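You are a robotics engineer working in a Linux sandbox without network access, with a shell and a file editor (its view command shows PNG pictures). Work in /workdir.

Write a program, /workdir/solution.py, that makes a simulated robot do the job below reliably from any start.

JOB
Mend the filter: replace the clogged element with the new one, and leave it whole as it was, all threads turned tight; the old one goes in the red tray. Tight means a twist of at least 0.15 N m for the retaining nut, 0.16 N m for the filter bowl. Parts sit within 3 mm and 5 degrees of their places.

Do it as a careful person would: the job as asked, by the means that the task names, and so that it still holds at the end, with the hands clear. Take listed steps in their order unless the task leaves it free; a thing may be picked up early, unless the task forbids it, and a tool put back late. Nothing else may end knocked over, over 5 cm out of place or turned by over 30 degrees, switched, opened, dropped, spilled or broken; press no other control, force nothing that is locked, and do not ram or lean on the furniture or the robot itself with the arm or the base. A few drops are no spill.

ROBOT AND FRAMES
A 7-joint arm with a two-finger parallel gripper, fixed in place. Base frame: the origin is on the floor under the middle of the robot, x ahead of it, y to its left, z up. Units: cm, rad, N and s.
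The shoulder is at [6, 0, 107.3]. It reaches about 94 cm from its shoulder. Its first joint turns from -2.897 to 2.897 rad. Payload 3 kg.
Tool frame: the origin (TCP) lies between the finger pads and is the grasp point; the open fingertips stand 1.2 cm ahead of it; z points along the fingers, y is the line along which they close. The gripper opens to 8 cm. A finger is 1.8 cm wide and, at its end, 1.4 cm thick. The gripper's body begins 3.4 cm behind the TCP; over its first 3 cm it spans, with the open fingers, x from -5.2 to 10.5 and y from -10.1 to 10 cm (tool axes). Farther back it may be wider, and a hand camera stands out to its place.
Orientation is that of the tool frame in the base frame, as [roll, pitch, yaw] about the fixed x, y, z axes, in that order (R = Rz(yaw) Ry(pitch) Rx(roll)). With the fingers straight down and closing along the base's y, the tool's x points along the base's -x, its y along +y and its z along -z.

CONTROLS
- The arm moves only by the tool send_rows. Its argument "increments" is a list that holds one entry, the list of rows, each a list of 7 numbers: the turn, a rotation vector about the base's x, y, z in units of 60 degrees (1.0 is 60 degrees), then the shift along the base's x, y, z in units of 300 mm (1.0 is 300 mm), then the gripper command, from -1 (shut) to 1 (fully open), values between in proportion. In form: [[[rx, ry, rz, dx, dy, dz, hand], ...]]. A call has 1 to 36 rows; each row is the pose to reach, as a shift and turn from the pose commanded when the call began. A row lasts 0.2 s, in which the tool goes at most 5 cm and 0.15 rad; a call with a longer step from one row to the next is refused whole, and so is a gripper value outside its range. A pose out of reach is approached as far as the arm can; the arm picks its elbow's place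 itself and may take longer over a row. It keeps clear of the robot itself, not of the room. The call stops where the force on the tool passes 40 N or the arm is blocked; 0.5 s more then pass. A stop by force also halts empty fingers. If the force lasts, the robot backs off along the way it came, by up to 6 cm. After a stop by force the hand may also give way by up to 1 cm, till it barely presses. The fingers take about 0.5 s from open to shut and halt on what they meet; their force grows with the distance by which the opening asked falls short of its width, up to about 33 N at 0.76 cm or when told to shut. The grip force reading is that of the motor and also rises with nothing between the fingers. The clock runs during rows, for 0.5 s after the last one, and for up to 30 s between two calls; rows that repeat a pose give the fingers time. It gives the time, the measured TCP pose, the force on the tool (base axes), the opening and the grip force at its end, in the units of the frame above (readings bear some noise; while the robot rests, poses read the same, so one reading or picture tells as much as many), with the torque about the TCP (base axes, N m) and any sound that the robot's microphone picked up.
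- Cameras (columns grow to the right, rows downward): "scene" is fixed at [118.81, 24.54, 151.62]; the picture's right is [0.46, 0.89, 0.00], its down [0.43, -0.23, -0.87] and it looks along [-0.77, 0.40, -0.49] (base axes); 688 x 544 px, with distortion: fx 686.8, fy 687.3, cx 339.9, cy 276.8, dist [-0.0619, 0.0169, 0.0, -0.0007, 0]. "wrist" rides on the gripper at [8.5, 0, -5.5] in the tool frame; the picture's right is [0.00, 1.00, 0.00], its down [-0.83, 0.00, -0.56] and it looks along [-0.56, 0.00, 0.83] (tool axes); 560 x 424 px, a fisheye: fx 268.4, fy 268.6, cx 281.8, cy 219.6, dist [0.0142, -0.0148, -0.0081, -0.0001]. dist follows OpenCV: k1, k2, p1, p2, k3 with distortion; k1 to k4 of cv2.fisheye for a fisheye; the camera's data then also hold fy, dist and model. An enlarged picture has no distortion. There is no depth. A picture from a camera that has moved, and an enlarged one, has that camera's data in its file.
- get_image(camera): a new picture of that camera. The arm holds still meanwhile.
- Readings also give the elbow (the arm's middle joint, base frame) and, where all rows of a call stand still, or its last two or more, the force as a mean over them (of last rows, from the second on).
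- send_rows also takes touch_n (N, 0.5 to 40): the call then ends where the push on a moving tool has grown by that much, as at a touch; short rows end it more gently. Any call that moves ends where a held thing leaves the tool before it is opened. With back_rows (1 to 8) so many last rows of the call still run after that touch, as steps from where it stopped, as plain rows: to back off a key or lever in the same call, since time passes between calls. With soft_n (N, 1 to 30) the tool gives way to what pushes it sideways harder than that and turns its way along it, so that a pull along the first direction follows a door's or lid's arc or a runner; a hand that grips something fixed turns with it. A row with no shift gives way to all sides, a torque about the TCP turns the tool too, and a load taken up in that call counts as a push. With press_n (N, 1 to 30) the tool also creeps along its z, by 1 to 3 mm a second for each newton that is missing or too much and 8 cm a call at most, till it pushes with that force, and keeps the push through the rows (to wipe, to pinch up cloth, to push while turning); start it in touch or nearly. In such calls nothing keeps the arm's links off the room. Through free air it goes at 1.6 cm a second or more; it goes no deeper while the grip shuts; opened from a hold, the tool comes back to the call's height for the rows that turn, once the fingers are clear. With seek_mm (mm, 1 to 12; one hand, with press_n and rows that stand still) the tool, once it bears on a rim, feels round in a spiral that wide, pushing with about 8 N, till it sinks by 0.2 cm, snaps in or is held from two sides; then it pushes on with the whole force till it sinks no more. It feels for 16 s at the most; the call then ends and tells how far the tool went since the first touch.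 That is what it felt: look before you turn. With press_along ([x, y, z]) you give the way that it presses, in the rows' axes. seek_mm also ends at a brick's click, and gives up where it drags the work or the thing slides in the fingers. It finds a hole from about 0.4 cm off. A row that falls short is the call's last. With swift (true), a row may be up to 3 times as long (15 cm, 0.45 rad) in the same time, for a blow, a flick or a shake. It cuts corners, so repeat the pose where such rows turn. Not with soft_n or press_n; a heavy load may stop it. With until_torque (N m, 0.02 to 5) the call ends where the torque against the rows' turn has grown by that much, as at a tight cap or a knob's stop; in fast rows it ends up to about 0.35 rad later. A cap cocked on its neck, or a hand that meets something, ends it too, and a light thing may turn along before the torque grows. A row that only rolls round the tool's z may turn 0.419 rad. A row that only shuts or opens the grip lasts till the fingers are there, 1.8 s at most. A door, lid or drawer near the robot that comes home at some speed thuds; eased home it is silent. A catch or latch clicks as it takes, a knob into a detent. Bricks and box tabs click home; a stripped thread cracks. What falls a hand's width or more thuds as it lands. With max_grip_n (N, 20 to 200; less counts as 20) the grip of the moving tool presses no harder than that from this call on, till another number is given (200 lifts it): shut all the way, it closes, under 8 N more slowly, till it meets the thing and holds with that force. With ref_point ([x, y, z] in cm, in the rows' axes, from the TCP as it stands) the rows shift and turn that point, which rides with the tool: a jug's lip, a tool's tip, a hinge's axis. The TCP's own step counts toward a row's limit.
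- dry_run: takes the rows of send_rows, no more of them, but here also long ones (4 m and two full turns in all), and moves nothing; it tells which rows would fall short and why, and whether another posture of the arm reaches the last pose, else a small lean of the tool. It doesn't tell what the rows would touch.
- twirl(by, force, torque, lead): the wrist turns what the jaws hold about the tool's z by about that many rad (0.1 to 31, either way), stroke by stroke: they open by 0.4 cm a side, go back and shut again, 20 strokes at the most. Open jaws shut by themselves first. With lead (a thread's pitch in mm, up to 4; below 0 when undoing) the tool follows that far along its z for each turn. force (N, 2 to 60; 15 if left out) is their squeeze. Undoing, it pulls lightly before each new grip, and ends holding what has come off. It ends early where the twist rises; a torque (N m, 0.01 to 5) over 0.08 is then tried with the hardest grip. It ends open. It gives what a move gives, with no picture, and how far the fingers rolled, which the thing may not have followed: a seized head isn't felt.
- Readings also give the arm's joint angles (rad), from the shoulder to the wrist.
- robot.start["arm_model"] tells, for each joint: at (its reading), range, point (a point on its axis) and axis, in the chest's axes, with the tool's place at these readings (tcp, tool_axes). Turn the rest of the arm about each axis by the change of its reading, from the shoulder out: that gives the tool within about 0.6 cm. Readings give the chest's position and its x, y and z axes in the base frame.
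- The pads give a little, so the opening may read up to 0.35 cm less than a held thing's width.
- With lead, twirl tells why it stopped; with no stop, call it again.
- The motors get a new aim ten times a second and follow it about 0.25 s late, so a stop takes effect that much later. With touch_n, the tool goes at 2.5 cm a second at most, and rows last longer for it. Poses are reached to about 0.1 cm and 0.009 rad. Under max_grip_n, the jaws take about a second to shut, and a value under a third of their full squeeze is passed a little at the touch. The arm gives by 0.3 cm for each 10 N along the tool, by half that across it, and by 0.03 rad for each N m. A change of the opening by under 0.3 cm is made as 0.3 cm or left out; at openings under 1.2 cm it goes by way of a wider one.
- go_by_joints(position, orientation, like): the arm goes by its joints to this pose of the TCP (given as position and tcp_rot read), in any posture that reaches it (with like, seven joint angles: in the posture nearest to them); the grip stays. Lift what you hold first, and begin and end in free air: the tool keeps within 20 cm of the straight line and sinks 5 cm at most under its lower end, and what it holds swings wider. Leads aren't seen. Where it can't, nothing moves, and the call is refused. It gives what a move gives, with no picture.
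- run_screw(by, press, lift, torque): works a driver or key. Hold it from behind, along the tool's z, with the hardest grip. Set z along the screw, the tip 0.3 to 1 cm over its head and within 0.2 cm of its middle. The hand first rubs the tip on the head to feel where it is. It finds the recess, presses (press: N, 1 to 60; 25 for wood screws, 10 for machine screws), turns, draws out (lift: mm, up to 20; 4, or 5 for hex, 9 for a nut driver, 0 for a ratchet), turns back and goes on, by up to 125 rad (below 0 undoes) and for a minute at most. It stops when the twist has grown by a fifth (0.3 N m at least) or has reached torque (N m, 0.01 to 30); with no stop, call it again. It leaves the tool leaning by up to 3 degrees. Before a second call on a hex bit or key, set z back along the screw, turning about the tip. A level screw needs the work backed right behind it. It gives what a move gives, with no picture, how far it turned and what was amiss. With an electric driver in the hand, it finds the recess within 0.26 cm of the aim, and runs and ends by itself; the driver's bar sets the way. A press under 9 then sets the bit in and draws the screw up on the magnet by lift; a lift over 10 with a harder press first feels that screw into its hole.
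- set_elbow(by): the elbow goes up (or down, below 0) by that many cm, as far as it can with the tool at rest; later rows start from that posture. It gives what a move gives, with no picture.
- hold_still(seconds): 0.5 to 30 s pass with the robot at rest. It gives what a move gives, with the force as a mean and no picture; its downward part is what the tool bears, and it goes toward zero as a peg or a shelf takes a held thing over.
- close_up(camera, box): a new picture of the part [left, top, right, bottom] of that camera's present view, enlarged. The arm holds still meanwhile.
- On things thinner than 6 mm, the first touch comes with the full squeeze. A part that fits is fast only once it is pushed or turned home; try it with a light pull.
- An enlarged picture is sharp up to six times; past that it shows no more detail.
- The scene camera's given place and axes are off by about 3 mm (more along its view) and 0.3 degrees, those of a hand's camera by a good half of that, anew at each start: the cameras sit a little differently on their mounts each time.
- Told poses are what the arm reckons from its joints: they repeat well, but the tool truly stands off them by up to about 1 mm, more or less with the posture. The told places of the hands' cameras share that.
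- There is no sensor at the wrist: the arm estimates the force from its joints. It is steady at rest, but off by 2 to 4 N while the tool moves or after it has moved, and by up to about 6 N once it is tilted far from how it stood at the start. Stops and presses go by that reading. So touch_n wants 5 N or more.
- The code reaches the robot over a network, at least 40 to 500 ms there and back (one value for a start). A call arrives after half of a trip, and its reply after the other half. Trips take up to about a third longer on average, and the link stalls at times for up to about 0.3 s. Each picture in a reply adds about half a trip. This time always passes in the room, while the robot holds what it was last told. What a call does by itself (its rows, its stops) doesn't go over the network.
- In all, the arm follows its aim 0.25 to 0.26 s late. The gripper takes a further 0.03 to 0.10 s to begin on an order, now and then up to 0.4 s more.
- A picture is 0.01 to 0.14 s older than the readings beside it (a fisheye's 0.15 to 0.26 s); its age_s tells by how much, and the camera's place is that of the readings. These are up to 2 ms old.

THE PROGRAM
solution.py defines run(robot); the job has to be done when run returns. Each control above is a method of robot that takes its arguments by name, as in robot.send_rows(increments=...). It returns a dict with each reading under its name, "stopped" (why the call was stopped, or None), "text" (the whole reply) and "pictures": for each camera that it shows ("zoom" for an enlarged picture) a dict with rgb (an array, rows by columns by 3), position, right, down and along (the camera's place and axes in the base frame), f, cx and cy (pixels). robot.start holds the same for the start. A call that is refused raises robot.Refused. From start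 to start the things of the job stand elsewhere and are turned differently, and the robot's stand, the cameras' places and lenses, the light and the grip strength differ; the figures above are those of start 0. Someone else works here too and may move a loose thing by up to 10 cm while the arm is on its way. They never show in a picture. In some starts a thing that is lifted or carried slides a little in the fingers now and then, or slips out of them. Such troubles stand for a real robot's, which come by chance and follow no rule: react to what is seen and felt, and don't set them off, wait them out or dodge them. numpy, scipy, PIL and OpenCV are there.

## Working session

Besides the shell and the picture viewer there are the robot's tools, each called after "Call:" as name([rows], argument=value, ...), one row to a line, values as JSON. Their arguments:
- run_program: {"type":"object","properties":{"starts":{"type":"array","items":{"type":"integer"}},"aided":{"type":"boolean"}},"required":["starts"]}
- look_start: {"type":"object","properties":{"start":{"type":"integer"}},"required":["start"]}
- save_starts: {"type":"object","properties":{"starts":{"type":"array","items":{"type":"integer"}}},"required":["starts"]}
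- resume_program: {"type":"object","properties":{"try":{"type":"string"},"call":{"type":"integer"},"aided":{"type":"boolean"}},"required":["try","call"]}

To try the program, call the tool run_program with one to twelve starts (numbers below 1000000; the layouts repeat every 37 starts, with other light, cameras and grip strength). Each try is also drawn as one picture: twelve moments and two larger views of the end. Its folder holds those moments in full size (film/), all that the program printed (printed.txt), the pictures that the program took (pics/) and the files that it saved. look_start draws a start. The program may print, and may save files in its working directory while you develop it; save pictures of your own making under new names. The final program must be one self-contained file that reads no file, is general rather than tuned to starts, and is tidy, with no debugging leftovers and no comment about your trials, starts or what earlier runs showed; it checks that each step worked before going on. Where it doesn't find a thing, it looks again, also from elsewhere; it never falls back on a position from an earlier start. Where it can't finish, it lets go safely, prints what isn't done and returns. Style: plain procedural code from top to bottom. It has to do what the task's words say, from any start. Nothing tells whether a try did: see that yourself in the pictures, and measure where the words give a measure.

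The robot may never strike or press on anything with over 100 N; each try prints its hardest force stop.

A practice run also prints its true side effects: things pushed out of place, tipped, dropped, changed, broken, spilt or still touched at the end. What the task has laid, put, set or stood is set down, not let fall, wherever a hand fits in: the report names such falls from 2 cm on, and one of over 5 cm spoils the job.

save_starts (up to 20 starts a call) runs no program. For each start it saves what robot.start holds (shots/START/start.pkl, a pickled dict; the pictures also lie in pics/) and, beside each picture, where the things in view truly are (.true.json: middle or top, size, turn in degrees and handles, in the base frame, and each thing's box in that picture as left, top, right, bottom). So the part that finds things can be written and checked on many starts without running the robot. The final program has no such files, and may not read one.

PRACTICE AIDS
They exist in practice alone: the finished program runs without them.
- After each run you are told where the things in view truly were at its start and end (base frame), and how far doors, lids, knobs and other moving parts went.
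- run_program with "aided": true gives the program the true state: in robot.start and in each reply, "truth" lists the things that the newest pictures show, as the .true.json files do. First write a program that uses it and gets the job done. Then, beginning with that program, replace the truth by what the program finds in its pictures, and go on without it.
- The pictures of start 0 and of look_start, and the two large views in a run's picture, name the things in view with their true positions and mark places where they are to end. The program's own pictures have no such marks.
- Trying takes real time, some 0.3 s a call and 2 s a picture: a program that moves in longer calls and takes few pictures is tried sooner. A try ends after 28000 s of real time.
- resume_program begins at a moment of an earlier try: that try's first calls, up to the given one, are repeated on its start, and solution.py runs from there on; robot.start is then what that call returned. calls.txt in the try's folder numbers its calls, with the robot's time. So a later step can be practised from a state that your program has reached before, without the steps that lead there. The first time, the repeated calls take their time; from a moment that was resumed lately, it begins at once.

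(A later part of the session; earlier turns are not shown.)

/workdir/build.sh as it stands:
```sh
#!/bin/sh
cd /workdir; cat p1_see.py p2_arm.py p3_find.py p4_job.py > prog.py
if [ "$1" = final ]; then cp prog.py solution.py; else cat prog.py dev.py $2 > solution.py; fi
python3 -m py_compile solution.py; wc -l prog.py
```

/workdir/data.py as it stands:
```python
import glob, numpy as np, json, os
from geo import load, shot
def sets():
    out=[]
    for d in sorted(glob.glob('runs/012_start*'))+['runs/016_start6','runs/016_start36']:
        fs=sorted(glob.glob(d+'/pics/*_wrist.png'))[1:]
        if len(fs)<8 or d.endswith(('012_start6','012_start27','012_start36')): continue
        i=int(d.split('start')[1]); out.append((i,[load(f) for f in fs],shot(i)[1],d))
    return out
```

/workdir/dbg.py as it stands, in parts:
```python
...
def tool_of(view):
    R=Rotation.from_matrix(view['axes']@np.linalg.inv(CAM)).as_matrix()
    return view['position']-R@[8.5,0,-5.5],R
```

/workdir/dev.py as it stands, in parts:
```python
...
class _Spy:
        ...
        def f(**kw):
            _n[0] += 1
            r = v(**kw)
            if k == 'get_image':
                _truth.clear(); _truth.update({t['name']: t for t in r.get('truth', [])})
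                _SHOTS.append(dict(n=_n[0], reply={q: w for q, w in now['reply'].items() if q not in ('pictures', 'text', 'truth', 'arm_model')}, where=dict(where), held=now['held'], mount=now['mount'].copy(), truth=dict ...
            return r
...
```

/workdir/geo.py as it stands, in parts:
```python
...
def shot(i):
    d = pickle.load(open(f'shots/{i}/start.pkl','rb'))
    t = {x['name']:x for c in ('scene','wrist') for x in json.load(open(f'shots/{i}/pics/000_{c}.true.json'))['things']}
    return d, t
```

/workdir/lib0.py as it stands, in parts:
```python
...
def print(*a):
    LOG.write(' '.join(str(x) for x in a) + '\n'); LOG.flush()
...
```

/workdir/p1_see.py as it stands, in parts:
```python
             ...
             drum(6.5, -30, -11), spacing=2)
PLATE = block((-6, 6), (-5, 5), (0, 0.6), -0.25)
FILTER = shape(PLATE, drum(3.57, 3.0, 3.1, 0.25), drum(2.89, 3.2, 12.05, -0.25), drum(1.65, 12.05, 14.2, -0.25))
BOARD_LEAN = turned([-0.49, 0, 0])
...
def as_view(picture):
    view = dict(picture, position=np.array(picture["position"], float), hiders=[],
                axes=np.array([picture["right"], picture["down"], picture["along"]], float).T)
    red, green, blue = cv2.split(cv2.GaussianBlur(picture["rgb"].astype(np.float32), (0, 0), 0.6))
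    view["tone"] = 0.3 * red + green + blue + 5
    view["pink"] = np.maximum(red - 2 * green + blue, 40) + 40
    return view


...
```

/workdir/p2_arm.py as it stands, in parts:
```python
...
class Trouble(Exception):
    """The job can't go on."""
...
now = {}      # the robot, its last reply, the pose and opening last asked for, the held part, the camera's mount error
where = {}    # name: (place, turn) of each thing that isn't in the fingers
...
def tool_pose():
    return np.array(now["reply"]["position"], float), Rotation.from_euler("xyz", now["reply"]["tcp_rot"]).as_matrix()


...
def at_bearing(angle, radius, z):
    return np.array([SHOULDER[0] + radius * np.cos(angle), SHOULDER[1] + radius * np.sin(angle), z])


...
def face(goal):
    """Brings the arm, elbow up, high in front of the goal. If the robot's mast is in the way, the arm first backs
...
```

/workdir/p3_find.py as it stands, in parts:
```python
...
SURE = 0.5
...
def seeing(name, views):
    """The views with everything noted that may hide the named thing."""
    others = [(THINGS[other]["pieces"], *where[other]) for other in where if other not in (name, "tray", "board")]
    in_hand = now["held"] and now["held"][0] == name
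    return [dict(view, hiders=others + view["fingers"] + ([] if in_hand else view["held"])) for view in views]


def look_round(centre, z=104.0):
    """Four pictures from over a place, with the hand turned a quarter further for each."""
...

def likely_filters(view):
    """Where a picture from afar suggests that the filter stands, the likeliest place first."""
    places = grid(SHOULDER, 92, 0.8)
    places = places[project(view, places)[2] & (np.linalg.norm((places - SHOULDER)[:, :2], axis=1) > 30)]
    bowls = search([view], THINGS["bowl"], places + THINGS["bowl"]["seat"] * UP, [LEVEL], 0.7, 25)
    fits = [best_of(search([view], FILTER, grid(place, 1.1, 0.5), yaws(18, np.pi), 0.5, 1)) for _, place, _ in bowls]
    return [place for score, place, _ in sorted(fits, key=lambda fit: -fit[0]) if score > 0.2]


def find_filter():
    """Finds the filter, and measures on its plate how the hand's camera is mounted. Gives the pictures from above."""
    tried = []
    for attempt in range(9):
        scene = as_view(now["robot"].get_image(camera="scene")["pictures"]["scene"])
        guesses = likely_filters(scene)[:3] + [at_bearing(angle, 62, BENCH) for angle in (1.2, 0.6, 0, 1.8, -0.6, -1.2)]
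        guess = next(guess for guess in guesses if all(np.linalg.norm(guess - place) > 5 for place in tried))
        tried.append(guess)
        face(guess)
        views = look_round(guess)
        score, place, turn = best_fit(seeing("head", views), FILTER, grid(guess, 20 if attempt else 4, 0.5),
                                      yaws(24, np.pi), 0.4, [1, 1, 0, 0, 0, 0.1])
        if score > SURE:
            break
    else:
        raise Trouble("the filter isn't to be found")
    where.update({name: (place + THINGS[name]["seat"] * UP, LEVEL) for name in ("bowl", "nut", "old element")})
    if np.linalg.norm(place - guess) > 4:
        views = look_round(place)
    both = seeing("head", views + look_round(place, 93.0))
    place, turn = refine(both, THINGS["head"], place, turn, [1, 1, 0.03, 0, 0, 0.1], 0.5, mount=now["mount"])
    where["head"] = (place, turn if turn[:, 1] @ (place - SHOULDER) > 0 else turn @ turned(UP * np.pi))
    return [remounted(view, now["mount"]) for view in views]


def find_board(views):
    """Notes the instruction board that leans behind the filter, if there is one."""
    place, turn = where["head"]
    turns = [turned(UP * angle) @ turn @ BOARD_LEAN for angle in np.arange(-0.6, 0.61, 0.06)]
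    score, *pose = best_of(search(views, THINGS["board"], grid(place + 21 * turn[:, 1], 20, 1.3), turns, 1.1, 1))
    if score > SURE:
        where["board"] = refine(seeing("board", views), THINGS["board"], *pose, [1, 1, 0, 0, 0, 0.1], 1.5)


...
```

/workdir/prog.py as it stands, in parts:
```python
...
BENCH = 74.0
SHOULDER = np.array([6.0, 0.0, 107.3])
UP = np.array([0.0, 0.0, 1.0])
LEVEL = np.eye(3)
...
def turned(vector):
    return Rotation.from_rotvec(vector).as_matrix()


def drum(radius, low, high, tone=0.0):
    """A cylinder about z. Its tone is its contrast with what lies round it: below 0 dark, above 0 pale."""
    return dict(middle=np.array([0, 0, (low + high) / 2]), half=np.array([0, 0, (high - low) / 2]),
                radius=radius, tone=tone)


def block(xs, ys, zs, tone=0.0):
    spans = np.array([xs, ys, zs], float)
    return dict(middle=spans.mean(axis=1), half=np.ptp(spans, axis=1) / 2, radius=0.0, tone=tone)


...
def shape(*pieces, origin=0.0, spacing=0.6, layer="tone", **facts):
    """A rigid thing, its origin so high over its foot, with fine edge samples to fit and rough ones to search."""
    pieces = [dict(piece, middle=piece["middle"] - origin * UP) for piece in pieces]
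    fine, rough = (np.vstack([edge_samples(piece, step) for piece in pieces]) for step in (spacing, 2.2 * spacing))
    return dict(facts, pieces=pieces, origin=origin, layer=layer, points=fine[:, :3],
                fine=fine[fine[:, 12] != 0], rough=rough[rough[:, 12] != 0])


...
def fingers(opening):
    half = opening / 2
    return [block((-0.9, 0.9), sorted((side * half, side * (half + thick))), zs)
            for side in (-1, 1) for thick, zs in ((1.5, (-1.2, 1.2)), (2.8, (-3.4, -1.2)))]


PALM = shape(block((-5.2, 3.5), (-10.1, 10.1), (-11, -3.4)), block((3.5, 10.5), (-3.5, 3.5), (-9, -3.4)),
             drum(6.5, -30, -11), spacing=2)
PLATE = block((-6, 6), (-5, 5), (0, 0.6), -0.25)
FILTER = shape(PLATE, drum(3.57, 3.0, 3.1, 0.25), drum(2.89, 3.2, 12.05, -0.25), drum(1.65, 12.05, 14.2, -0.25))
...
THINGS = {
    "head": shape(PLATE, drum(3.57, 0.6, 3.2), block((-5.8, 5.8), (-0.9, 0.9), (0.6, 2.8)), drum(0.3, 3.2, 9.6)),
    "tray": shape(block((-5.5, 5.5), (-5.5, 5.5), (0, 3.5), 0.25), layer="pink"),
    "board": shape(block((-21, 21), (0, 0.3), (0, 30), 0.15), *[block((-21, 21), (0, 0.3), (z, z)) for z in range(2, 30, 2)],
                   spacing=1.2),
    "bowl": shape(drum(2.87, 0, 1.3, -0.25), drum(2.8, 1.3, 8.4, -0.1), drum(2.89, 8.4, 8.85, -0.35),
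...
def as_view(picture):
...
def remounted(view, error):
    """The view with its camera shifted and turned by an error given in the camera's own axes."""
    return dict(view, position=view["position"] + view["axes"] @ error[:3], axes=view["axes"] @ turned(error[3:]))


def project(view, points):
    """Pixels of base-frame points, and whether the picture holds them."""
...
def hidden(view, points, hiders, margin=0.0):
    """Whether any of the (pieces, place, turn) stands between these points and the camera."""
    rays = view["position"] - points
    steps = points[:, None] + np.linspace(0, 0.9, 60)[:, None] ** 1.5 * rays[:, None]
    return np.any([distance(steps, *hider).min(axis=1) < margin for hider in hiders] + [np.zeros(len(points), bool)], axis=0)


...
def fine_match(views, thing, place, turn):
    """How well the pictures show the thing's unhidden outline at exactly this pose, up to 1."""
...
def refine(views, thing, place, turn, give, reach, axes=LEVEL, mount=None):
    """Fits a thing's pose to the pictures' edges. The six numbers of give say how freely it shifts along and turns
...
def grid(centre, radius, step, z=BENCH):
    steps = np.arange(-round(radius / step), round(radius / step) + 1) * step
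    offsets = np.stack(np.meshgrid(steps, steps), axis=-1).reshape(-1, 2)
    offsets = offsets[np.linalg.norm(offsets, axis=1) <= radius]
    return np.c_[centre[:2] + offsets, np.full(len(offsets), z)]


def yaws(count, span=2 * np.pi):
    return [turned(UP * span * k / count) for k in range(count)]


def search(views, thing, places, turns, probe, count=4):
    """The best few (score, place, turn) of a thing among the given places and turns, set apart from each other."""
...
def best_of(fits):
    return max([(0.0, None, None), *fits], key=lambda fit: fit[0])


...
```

View /workdir/v/a.png

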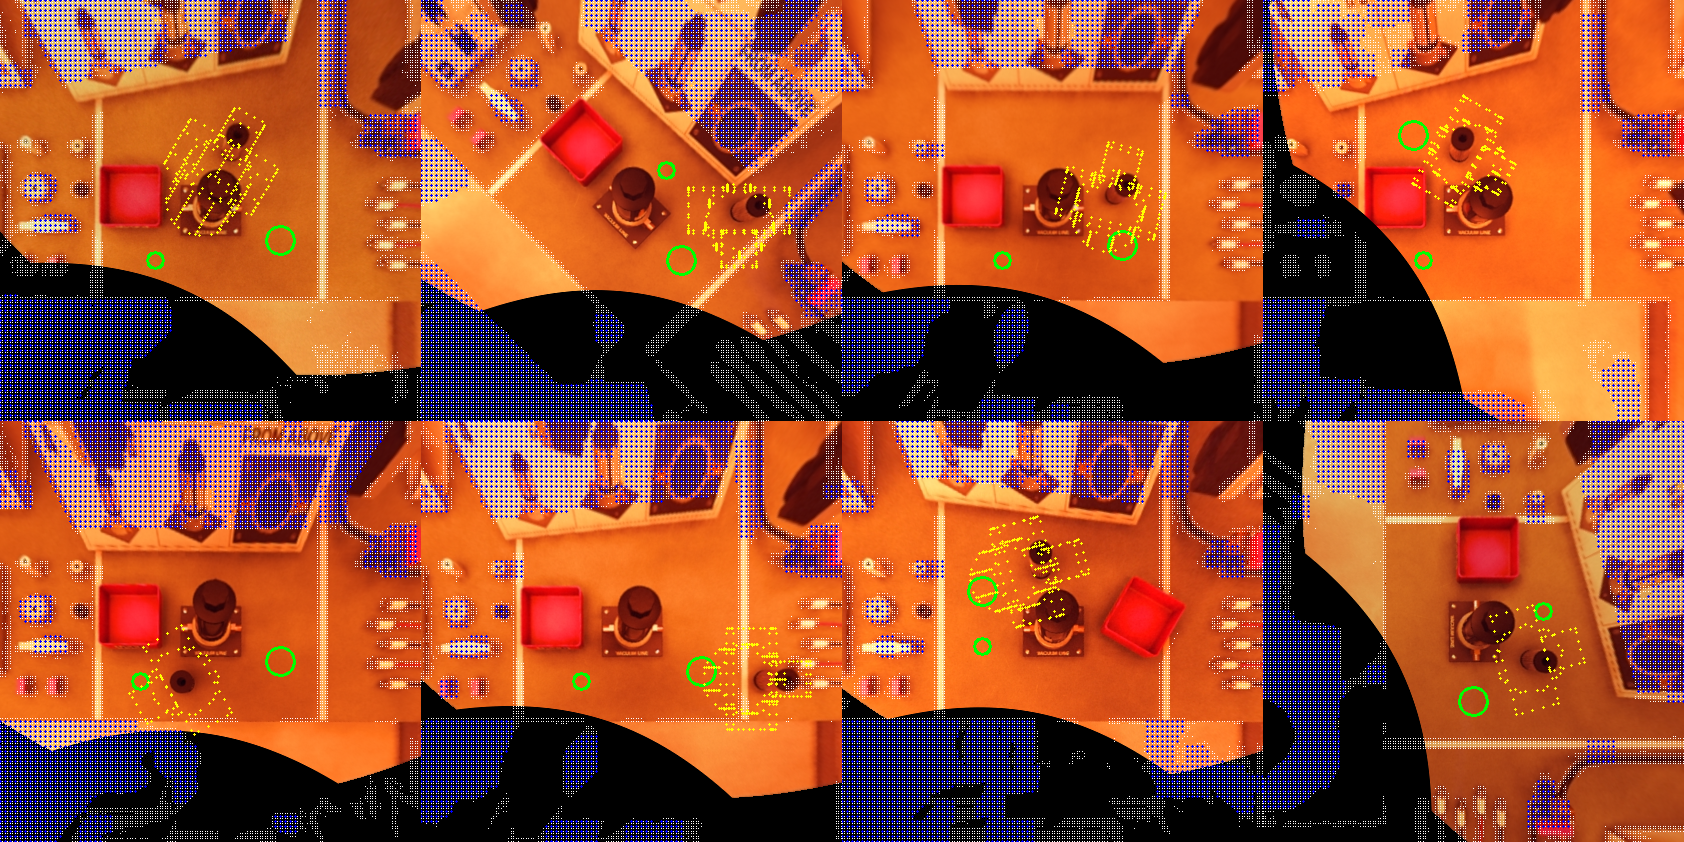

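```bash
cd /workdir && cat > /tmp/f.py <<'E'
import sys,warnings,time; sys.path.insert(0,'/workdir'); warnings.simplefilter('ignore')
from data import *; import prog as M; from prog import *; from dbg import *
variants={
 'cur':FILTER,
 'b':shape(PLATE, drum(2.89,4.5,12.05,-0.25), drum(1.65, 12.05, 14.2, -0.25)),
 'c':shape(PLATE, drum(2.89,4.5,12.05,-0.15), drum(1.65, 12.05, 14.2, -0.15)),
 'd':shape(block((-6, 6), (-5, 5), (0, 0.6), -0.15), drum(2.89,4.5,12.05,-0.15), drum(1.65, 12.05, 14.2, -0.15)),
 'e':shape(block((-6, 6), (-5, 5), (0, 0.6), -0.15), drum(2.89,3.2,12.05,-0.15), drum(1.65, 12.05, 14.2, -0.15)),
}
S=[]
for i in range(37):
    d,t=shot(i); c=np.array([*t['filter bowl']['centre'][:2],74]); v=as_view(d['pictures']['scene'])
    places = grid(SHOULDER, 92, 0.8)
    places = places[project(v, places)[2] & (np.linalg.norm((places - SHOULDER)[:, :2], axis=1) > 30)]
    S.append((v,c,search([v], THINGS["bowl"], places + THINGS["bowl"]["seat"] * UP, [LEVEL], 0.7, 25)))
print('bowl rank',[[k for k,(s,p,_) in enumerate(b) if np.linalg.norm((p-c)[:2])<2.5][:1] for v,c,b in S])
for k,F in variants.items():
    r=[]
    for v,c,b in S:
        fits=[best_of(search([v], F, grid(place, 1.1, 0.5), yaws(18, np.pi), 0.5, 1)) for _, place, _ in b]
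        tr=max([f[0] for f in fits if f[1] is not None and np.linalg.norm(f[1]-c)<2.5]+[0]); fa=max(f[0] for f in fits if f[1] is not None and np.linalg.norm(f[1]-c)>6)
        r.append((tr-fa,tr))
    r=np.array(r); print(k,'margins',np.sort(r[:,0])[:6].round(2),np.argsort(r[:,0])[:6],'min true %.2f'%r[:,1].min(),flush=True)
for k in ('cur','b','d','e'):
  F=variants[k]; o=[]
  for i,V,t,_ in sets():
    V=[as_view(v) for v in V[:4]]
    for v in V: v['hiders']=[(fingers(8),*tool_of(v))]
    c=np.array([*t['filter bowl']['centre'][:2],74])
    rs,p,R=search(V,F,grid(c+[1,.5,0],4,.5),yaws(24,np.pi),.4,1)[0]
    m=np.zeros(6); p,R=refine(V,F,p,R,[1,1,0,0,0,.1],.6,mount=m)
    s=fine_match([remounted(v,m) for v in V],F,p,R)
    sp=grid(c,30,1.); sp=sp[np.linalg.norm(sp-c,axis=1)>8]
    fr,p2,R=search(V,F,sp,yaws(12,np.pi),.4,1)[0]
    m=np.zeros(6); p2,R=refine(V,F,p2,R,[1,1,0,0,0,.1],.6,mount=m)
    o.append('%d:%.2f/%.2f(%.2f/%.2f)'%(i,s,fine_match([remounted(v,m) for v in V],F,p2,R),rs,fr))
  print(k,*o,flush=True)
E
timeout 570 python3 /tmp/f.py
```

```text
bowl rank [[0], [0], [0], [0], [0], [0], [0], [0], [0], [0], [0], [0], [0], [0], [0], [0], [0], [0], [0], [0], [4], [0], [0], [0], [0], [0], [0], [0], [0], [0], [0], [0], [0], [0], [0], [0], [0]]
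cur margins [-0.11  0.15  0.23  0.23  0.25  0.25] [20 17 34 13  0 30] min true 0.30
b margins [-0.1   0.15  0.18  0.2   0.21  0.24] [20 17 13 30  0 22] min true 0.41
c margins [-0.09  0.16  0.16  0.18  0.19  0.2 ] [20 15 13  0 17 27] min true 0.43
d margins [-0.12  0.16  0.17  0.2   0.2   0.21] [20 17 13 29 32 30] min true 0.48
e margins [-0.12  0.2   0.2   0.22  0.23  0.25] [20 17 13  0 30 33] min true 0.50
cur 0:0.71/0.20(0.57/0.20) 1:0.72/0.17(0.46/0.19) 18:0.73/0.19(0.56/0.24) 20:0.73/0.18(0.51/0.22) 22:0.72/0.16(0.55/0.22) 23:0.76/0.17(0.57/0.20) 28:0.75/0.33(0.53/0.20) 5:0.74/0.19(0.56/0.24) 7:0.73/0.12(0.48/0.20) 6:0.66/0.22(0.45/0.22) 36:0.74/0.14(0.48/0.18)
b 0:0.69/0.20(0.59/0.24) 1:0.69/0.18(0.47/0.26) 18:0.70/0.21(0.57/0.28) 20:0.71/0.22(0.53/0.27) 22:0.70/0.21(0.57/0.26) 23:0.75/0.20(0.59/0.26) 28:0.71/0.20(0.53/0.24) 5:0.72/0.20(0.58/0.28) 7:0.71/0.15(0.50/0.25) 6:0.64/0.24(0.46/0.28) 36:0.73/0.17(0.54/0.23)
d 0:0.79/0.27(0.63/0.27) 1:0.76/0.19(0.51/0.29) 18:0.82/0.25(0.62/0.31) 20:0.78/0.23(0.58/0.31) 22:0.78/0.25(0.61/0.29) 23:0.83/0.21(0.62/0.29) 28:0.76/0.19(0.56/0.27) 5:0.78/0.22(0.61/0.29) 7:0.78/0.19(0.54/0.27) 6:0.75/0.27(0.51/0.30) 36:0.82/0.23(0.60/0.26)
e 0:0.81/0.30(0.64/0.31) 1:0.78/0.17(0.52/0.27) 18:0.83/0.22(0.63/0.32) 20:0.81/0.27(0.56/0.32) 22:0.80/0.23(0.62/0.31) 23:0.85/0.26(0.63/0.27) 28:0.78/0.24(0.58/0.29) 5:0.80/0.27(0.61/0.30) 7:0.80/0.16(0.56/0.28) 6:0.75/0.28(0.53/0.31) 36:0.83/0.21(0.57/0.25)
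```

```bash
cd /workdir && python3 - <<'E'
s=open('p1_see.py').read()
s=s.replace('''PLATE = block((-6, 6), (-5, 5), (0, 0.6), -0.25)
FILTER = shape(PLATE, drum(3.57, 3.0, 3.1, 0.25), drum(2.89, 3.2, 12.05, -0.25), drum(1.65, 12.05, 14.2, -0.25))''','''PLATE = block((-6, 6), (-5, 5), (0, 0.6), -0.25)
FILTER = shape(dict(PLATE, tone=-0.15), drum(2.89, 3.2, 12.05, -0.15), drum(1.65, 12.05, 14.2, -0.15))''')
open('p1_see.py','w').write(s)
E
./build.sh; cat > /tmp/g.py <<'E'
import sys,warnings,time; sys.path.insert(0,'/workdir'); warnings.simplefilter('ignore')
from data import *; import prog as M; from prog import *; from dbg import *
d,t=shot(20); c=np.array([*t['filter bowl']['centre'][:2],74]); v=as_view(d['pictures']['scene'])
g=likely_filters(v); print(c, [p.round().tolist() for p in g[:6]], d['position'])
im=v['rgb'][...,::-1].copy()
for k,p in enumerate(g[:6]):
    u,w,_=project(v,np.array([p+8*UP])); cv2.putText(im,str(k),(int(u[0]),int(w[0])),0,.7,(0,255,0),2)
cv2.imwrite('v/a.png',im)
E
python3 /tmp/g.py
```

```text
1048 prog.py
[64.7 43.  74. ] [[-66.0, 52.0, 74.0], [63.0, 44.0, 74.0], [70.0, 41.0, 74.0], [-20.0, 16.0, 74.0], [-34.0, 16.0, 74.0], [-31.0, 16.0, 74.0]] [16.74, 39.44, 112.54]
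```

View /workdir/v/a.png

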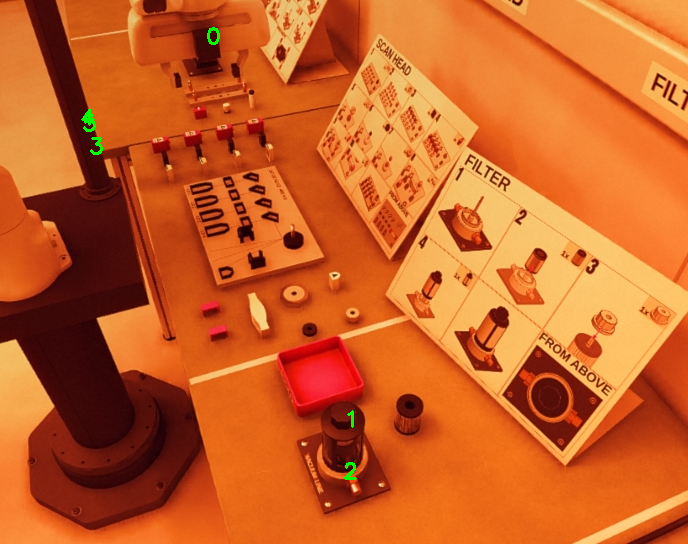

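```bash
cd /workdir && python3 - <<'E'
s=open('p3_find.py').read()
old=s[s.index("def likely_filters"):s.index("def find_board")]
new='''def likely_filters(view):
    """Where a picture from afar suggests that the filter stands, the likeliest place first."""
    places = grid(SHOULDER, 88, 0.8)
    places = places[project(view, places)[2] & (np.linalg.norm((places - SHOULDER)[:, :2], axis=1) > 35)]
    bowls = search([view], THINGS["bowl"], places + THINGS["bowl"]["seat"] * UP, [LEVEL], 0.7, 15)
    fits = [best_of(search([view], FILTER, grid(place, 3, 0.5), yaws(18, np.pi), 0.5, 1)) for _, place, _ in bowls
            if not hidden(view, place[None], [(PALM["pieces"], *tool_pose())])[0]]
    return [place for score, place, _ in sorted(fits, key=lambda fit: -fit[0]) if score > 0.4]


def find_filter():
    """Finds the filter, and measures on its plate how the hand's camera is mounted. Gives the pictures from above."""
    tried = []
    for attempt in range(8):
        scene = as_view(now["robot"].get_image(camera="scene")["pictures"]["scene"])
        guesses = likely_filters(scene)[:2] + [at_bearing(angle, 62, BENCH) for angle in np.arange(-1.8, 2.5, 0.6)]
        guess = next(guess for guess in guesses if all(np.linalg.norm(guess - place) > 5 for place in tried))
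        tried.append(guess)
        face(guess)
        views, mount = seeing("head", look_round(guess)), np.zeros(6)
        for _, place, turn in search(views, FILTER, grid(guess, 22, 0.5), yaws(18, np.pi), 0.4, 1):
            place, turn = refine(views, FILTER, place, turn, [1, 1, 0, 0, 0, 0.1], 0.6, mount=mount)
            if fine_match([remounted(view, mount) for view in views], FILTER, place, turn) > SURE:
                return measure_filter(place, turn, views if np.linalg.norm(place - guess) < 4 else look_round(place))
    raise Trouble("the filter isn't to be found")


def measure_filter(place, turn, views):
    """Measures where the filter's head is, and on its plate how the hand's camera is mounted."""
    where.update({name: (place + THINGS[name]["seat"] * UP, LEVEL) for name in ("bowl", "nut", "old element")})
    both = seeing("head", views + look_round(place, 93.0))
    place, turn = refine(both, THINGS["head"], place, turn, [1, 1, 0.03, 0, 0, 0.1], 0.5, mount=now["mount"])
    where["head"] = (place, turn if turn[:, 1] @ (place - SHOULDER) > 0 else turn @ turned(UP * np.pi))
    return [remounted(view, now["mount"]) for view in views]


'''
new=new.replace('''"""Finds the filter, and measures on its plate how the hand's camera is mounted. Gives the pictures from above."""''','''"""Finds and measures the filter. Gives the pictures from over it."""''')
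s=s.replace(old,new)
open('p3_find.py','w').write(s)
E
./build.sh; cat > /tmp/g.py <<'E'
import sys,warnings,time; sys.path.insert(0,'/workdir'); warnings.simplefilter('ignore')
from data import *; import prog as M; from prog import *; from dbg import *
r=[]
for i in range(37):
    d,t=shot(i); c=np.array([*t['filter bowl']['centre'][:2],74]); now['reply']=d; t0=time.time()
    g=likely_filters(as_view(d['pictures']['scene']))
    r.append('%d:%d %.1f'%(i,len(g),np.linalg.norm(g[0]-c)))
print(r,time.time()-t0)
E
python3 /tmp/g.py
```

```text
1050 prog.py
['0:7 0.5', '1:2 0.7', '2:3 0.3', '3:8 0.7', '4:8 0.3', '5:4 0.1', '6:9 0.9', '7:6 1.0', '8:2 0.7', '9:6 1.1', '10:8 0.9', '11:4 0.6', '12:6 1.1', '13:6 0.1', '14:3 0.1', '15:5 0.3', '16:6 0.1', '17:6 0.2', '18:4 0.4', '19:11 0.3', '20:6 0.6', '21:7 0.6', '22:3 0.5', '23:7 0.1', '24:6 0.2', '25:8 0.3', '26:8 0.7', '27:4 1.2', '28:5 0.4', '29:4 0.7', '30:6 0.9', '31:6 0.6', '32:3 0.5', '33:4 0.3', '34:2 0.3', '35:9 1.1', '36:6 0.5'] 0.9883835315704346
```

Call:
run_program(starts=[0,5,22,27], aided=true)

```text
start 0: the program ran to its end; ended at 659 s after 225 calls; force stops 0; side effects: none; picture: runs/017_start0/film.png
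truly, at the start (base frame, cm): new element middle [38.8, 79.9, 76.6], turned 54.0 degrees; retaining nut middle [34.7, 68.0, 83.3], turned 0.0 degrees; filter bowl middle [34.7, 68.0, 82.7], turned 0.0 degrees; clogged element middle [34.7, 68.0, 79.8], turned 0.0 degrees; red tray top [19.7, 70.0, 74.4], turned 180.0 degrees
truly, at the end (base frame, cm): new element middle [34.1, 59.2, 76.0], turned -150.0 degrees; retaining nut middle [24.3, 59.4, 74.9], turned 151.0 degrees; filter bowl middle [48.8, 61.9, 79.5], turned -168.0 degrees; clogged element middle [19.7, 70.0, 77.0], turned 15.0 degrees; red tray top [19.7, 70.0, 74.4], turned 180.0 degrees; waste tray middle [19.7, 70.0, 75.7], turned 0.0 degrees; lens clip middle [4.5, 57.0, 74.9], turned 0.0 degrees; clamp ring middle [9.0, 72.0, 74.4], turned 180.0 degrees; long scan lens middle [3.5, 64.5, 75.3], turned 0.0 degrees; rotor nut middle [9.0, 80.0, 74.8], turned 0.0 degrees
truly, parts that move: air supply lever turns from 0 (shut) to 90 (open) degrees: 0 at the start, 0 to 0 on the way, 0 at the end
Stopped, as the hand has no room to put the new element down. Not done: put the new element on; screw the nut tight; screw the bowl tight.

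start 5: the program ran to its end; ended at 645 s after 250 calls; force stops 0; side effects: none; picture: runs/017_start5/film.png
truly, at the start (base frame, cm): new element middle [59.2, 14.7, 76.6], turned -153.0 degrees; retaining nut middle [48.0, 20.3, 83.3], turned -90.0 degrees; filter bowl middle [48.0, 20.3, 82.7], turned -90.0 degrees; clogged element middle [48.0, 20.3, 79.8], turned -90.0 degrees; red tray top [50.0, 35.3, 74.4], turned 90.0 degrees; air supply lever middle [59.0, -11.2, 81.7], turned to 0.0 degrees (shut 0.0, open 90.0); hose plug middle [45.3, -15.7, 74.7], turned -178.0 degrees; hose plug middle [41.4, -13.3, 74.7], turned -178.0 degrees; hose plug middle [49.2, -13.3, 74.7], turned -178.0 degrees; hose plug middle [37.5, -15.7, 74.7], turned -178.0 degrees; hose plug middle [53.1, -15.7, 74.7], turned -178.0 degrees
truly, at the end (base frame, cm): new element middle [48.0, 20.3, 79.8], turned 132.0 degrees; retaining nut middle [51.9, 3.3, 74.9], turned -138.0 degrees; filter bowl middle [47.9, 6.2, 79.5], turned -60.0 degrees; clogged element middle [50.0, 35.5, 77.0], turned -90.0 degrees; red tray top [50.0, 35.3, 74.4], turned 90.0 degrees; waste tray middle [50.0, 35.3, 75.7], turned -90.0 degrees; leaflet middle [80.0, 30.3, 87.3], turned -75.0 degrees; clamp ring middle [52.0, 46.0, 74.4], turned 90.0 degrees; air supply lever middle [59.0, -11.2, 81.7], turned to -0.0 degrees (shut 0.0, open 90.0); rotor nut middle [60.0, 46.0, 74.8], turned -90.0 degrees; long scan lens middle [44.5, 51.5, 75.3], turned -90.0 degrees; lens clip middle [37.0, 50.5, 74.9], turned -90.0 degrees; hose plug middle [49.2, -13.3, 74.7], turned -178.0 degrees
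truly, parts that move: air supply lever turns from 0 (shut) to 90 (open) degrees: 0 at the start, 0 to 0 on the way, -0 at the end
Stopped, as the hand can't get at the nut. Not done: screw the nut tight; screw the bowl tight.

start 22: the program ran to its end; ended at 602 s after 168 calls; force stops 0; side effects: none; picture: runs/017_start22/film.png
truly, at the start (base frame, cm): new element middle [9.5, 67.7, 76.6], turned 36.0 degrees; retaining nut middle [14.7, 78.0, 83.3], turned 0.0 degrees; filter bowl middle [14.7, 78.0, 82.7], turned 0.0 degrees; clogged element middle [14.7, 78.0, 79.8], turned 0.0 degrees; red tray top [-0.3, 80.0, 74.4], turned 180.0 degrees; lens clip middle [-15.5, 67.0, 74.9], turned 0.0 degrees
truly, at the end (base frame, cm): new element middle [14.7, 68.1, 76.6], turned 60.0 degrees; retaining nut middle [0.8, 68.0, 74.9], turned -130.0 degrees; filter bowl middle [28.8, 72.0, 79.5], turned 143.0 degrees; clogged element middle [-0.2, 78.8, 77.0], turned -30.0 degrees; red tray top [-0.3, 80.0, 74.4], turned 180.0 degrees; waste tray middle [-0.3, 80.0, 75.7], turned 0.0 degrees; lens clip middle [-15.5, 67.0, 74.9], turned 0.0 degrees; clamp ring middle [-11.0, 82.0, 74.4], turned 180.0 degrees; long scan lens middle [-16.5, 74.5, 75.3], turned 0.0 degrees
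truly, parts that move: air supply lever turns from 0 (shut) to 90 (open) degrees: 0 at the start, 0 to 0 on the way, 0 at the end
Stopped, as the arm didn't get where it was sent (out of reach). Not done: put the new element on; screw the nut tight; screw the bowl tight.

start 27: the program ran to its end; ended at 492 s after 145 calls; force stops 1, the hardest at 40 N; side effects: none; picture: runs/017_start27/film.png
truly, at the start (base frame, cm): new element middle [16.7, 81.6, 76.6], turned -158.0 degrees; retaining nut middle [24.7, 68.0, 83.3], turned 0.0 degrees; filter bowl middle [24.7, 68.0, 82.7], turned 0.0 degrees; clogged element middle [24.7, 68.0, 79.8], turned 0.0 degrees; red tray top [9.7, 70.0, 74.4], turned -180.0 degrees; lens clip middle [-11.5, 57.0, 74.9], turned 0.0 degrees; lens clip middle [-5.5, 57.0, 74.9], turned 0.0 degrees
truly, at the end (base frame, cm): new element middle [24.7, 68.0, 79.8], turned -173.0 degrees; retaining nut middle [36.8, 58.0, 74.9], turned -45.0 degrees; filter bowl middle [38.7, 68.0, 79.5], turned 36.0 degrees; clogged element middle [9.7, 70.0, 77.0], turned 30.0 degrees; red tray top [9.7, 70.0, 74.4], turned -180.0 degrees; hose plug middle [58.3, 61.4, 74.7], turned -88.0 degrees; air supply lever middle [56.2, 79.0, 81.7], turned to 0.0 degrees (shut 0.0, open 90.0); hose plug middle [60.7, 57.5, 74.7], turned -88.0 degrees; hose plug middle [58.3, 69.2, 74.7], turned -88.0 degrees; hose plug middle [60.7, 65.3, 74.7], turned -88.0 degrees; waste tray middle [9.7, 70.0, 75.7], turned 0.0 degrees; hose plug middle [60.7, 73.1, 74.7], turned -88.0 degrees
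truly, parts that move: air supply lever turns from 0 (shut) to 90 (open) degrees: 0 at the start, 0 to 0 on the way, 0 at the end
Stopped, as the arm didn't get where it was sent (stopped in row 1: the force on the tool passed its limit at 40 N (the readings are from after the stop); the commanded pose is now the measured one). Not done: screw the nut tight; screw the bowl tight.
```

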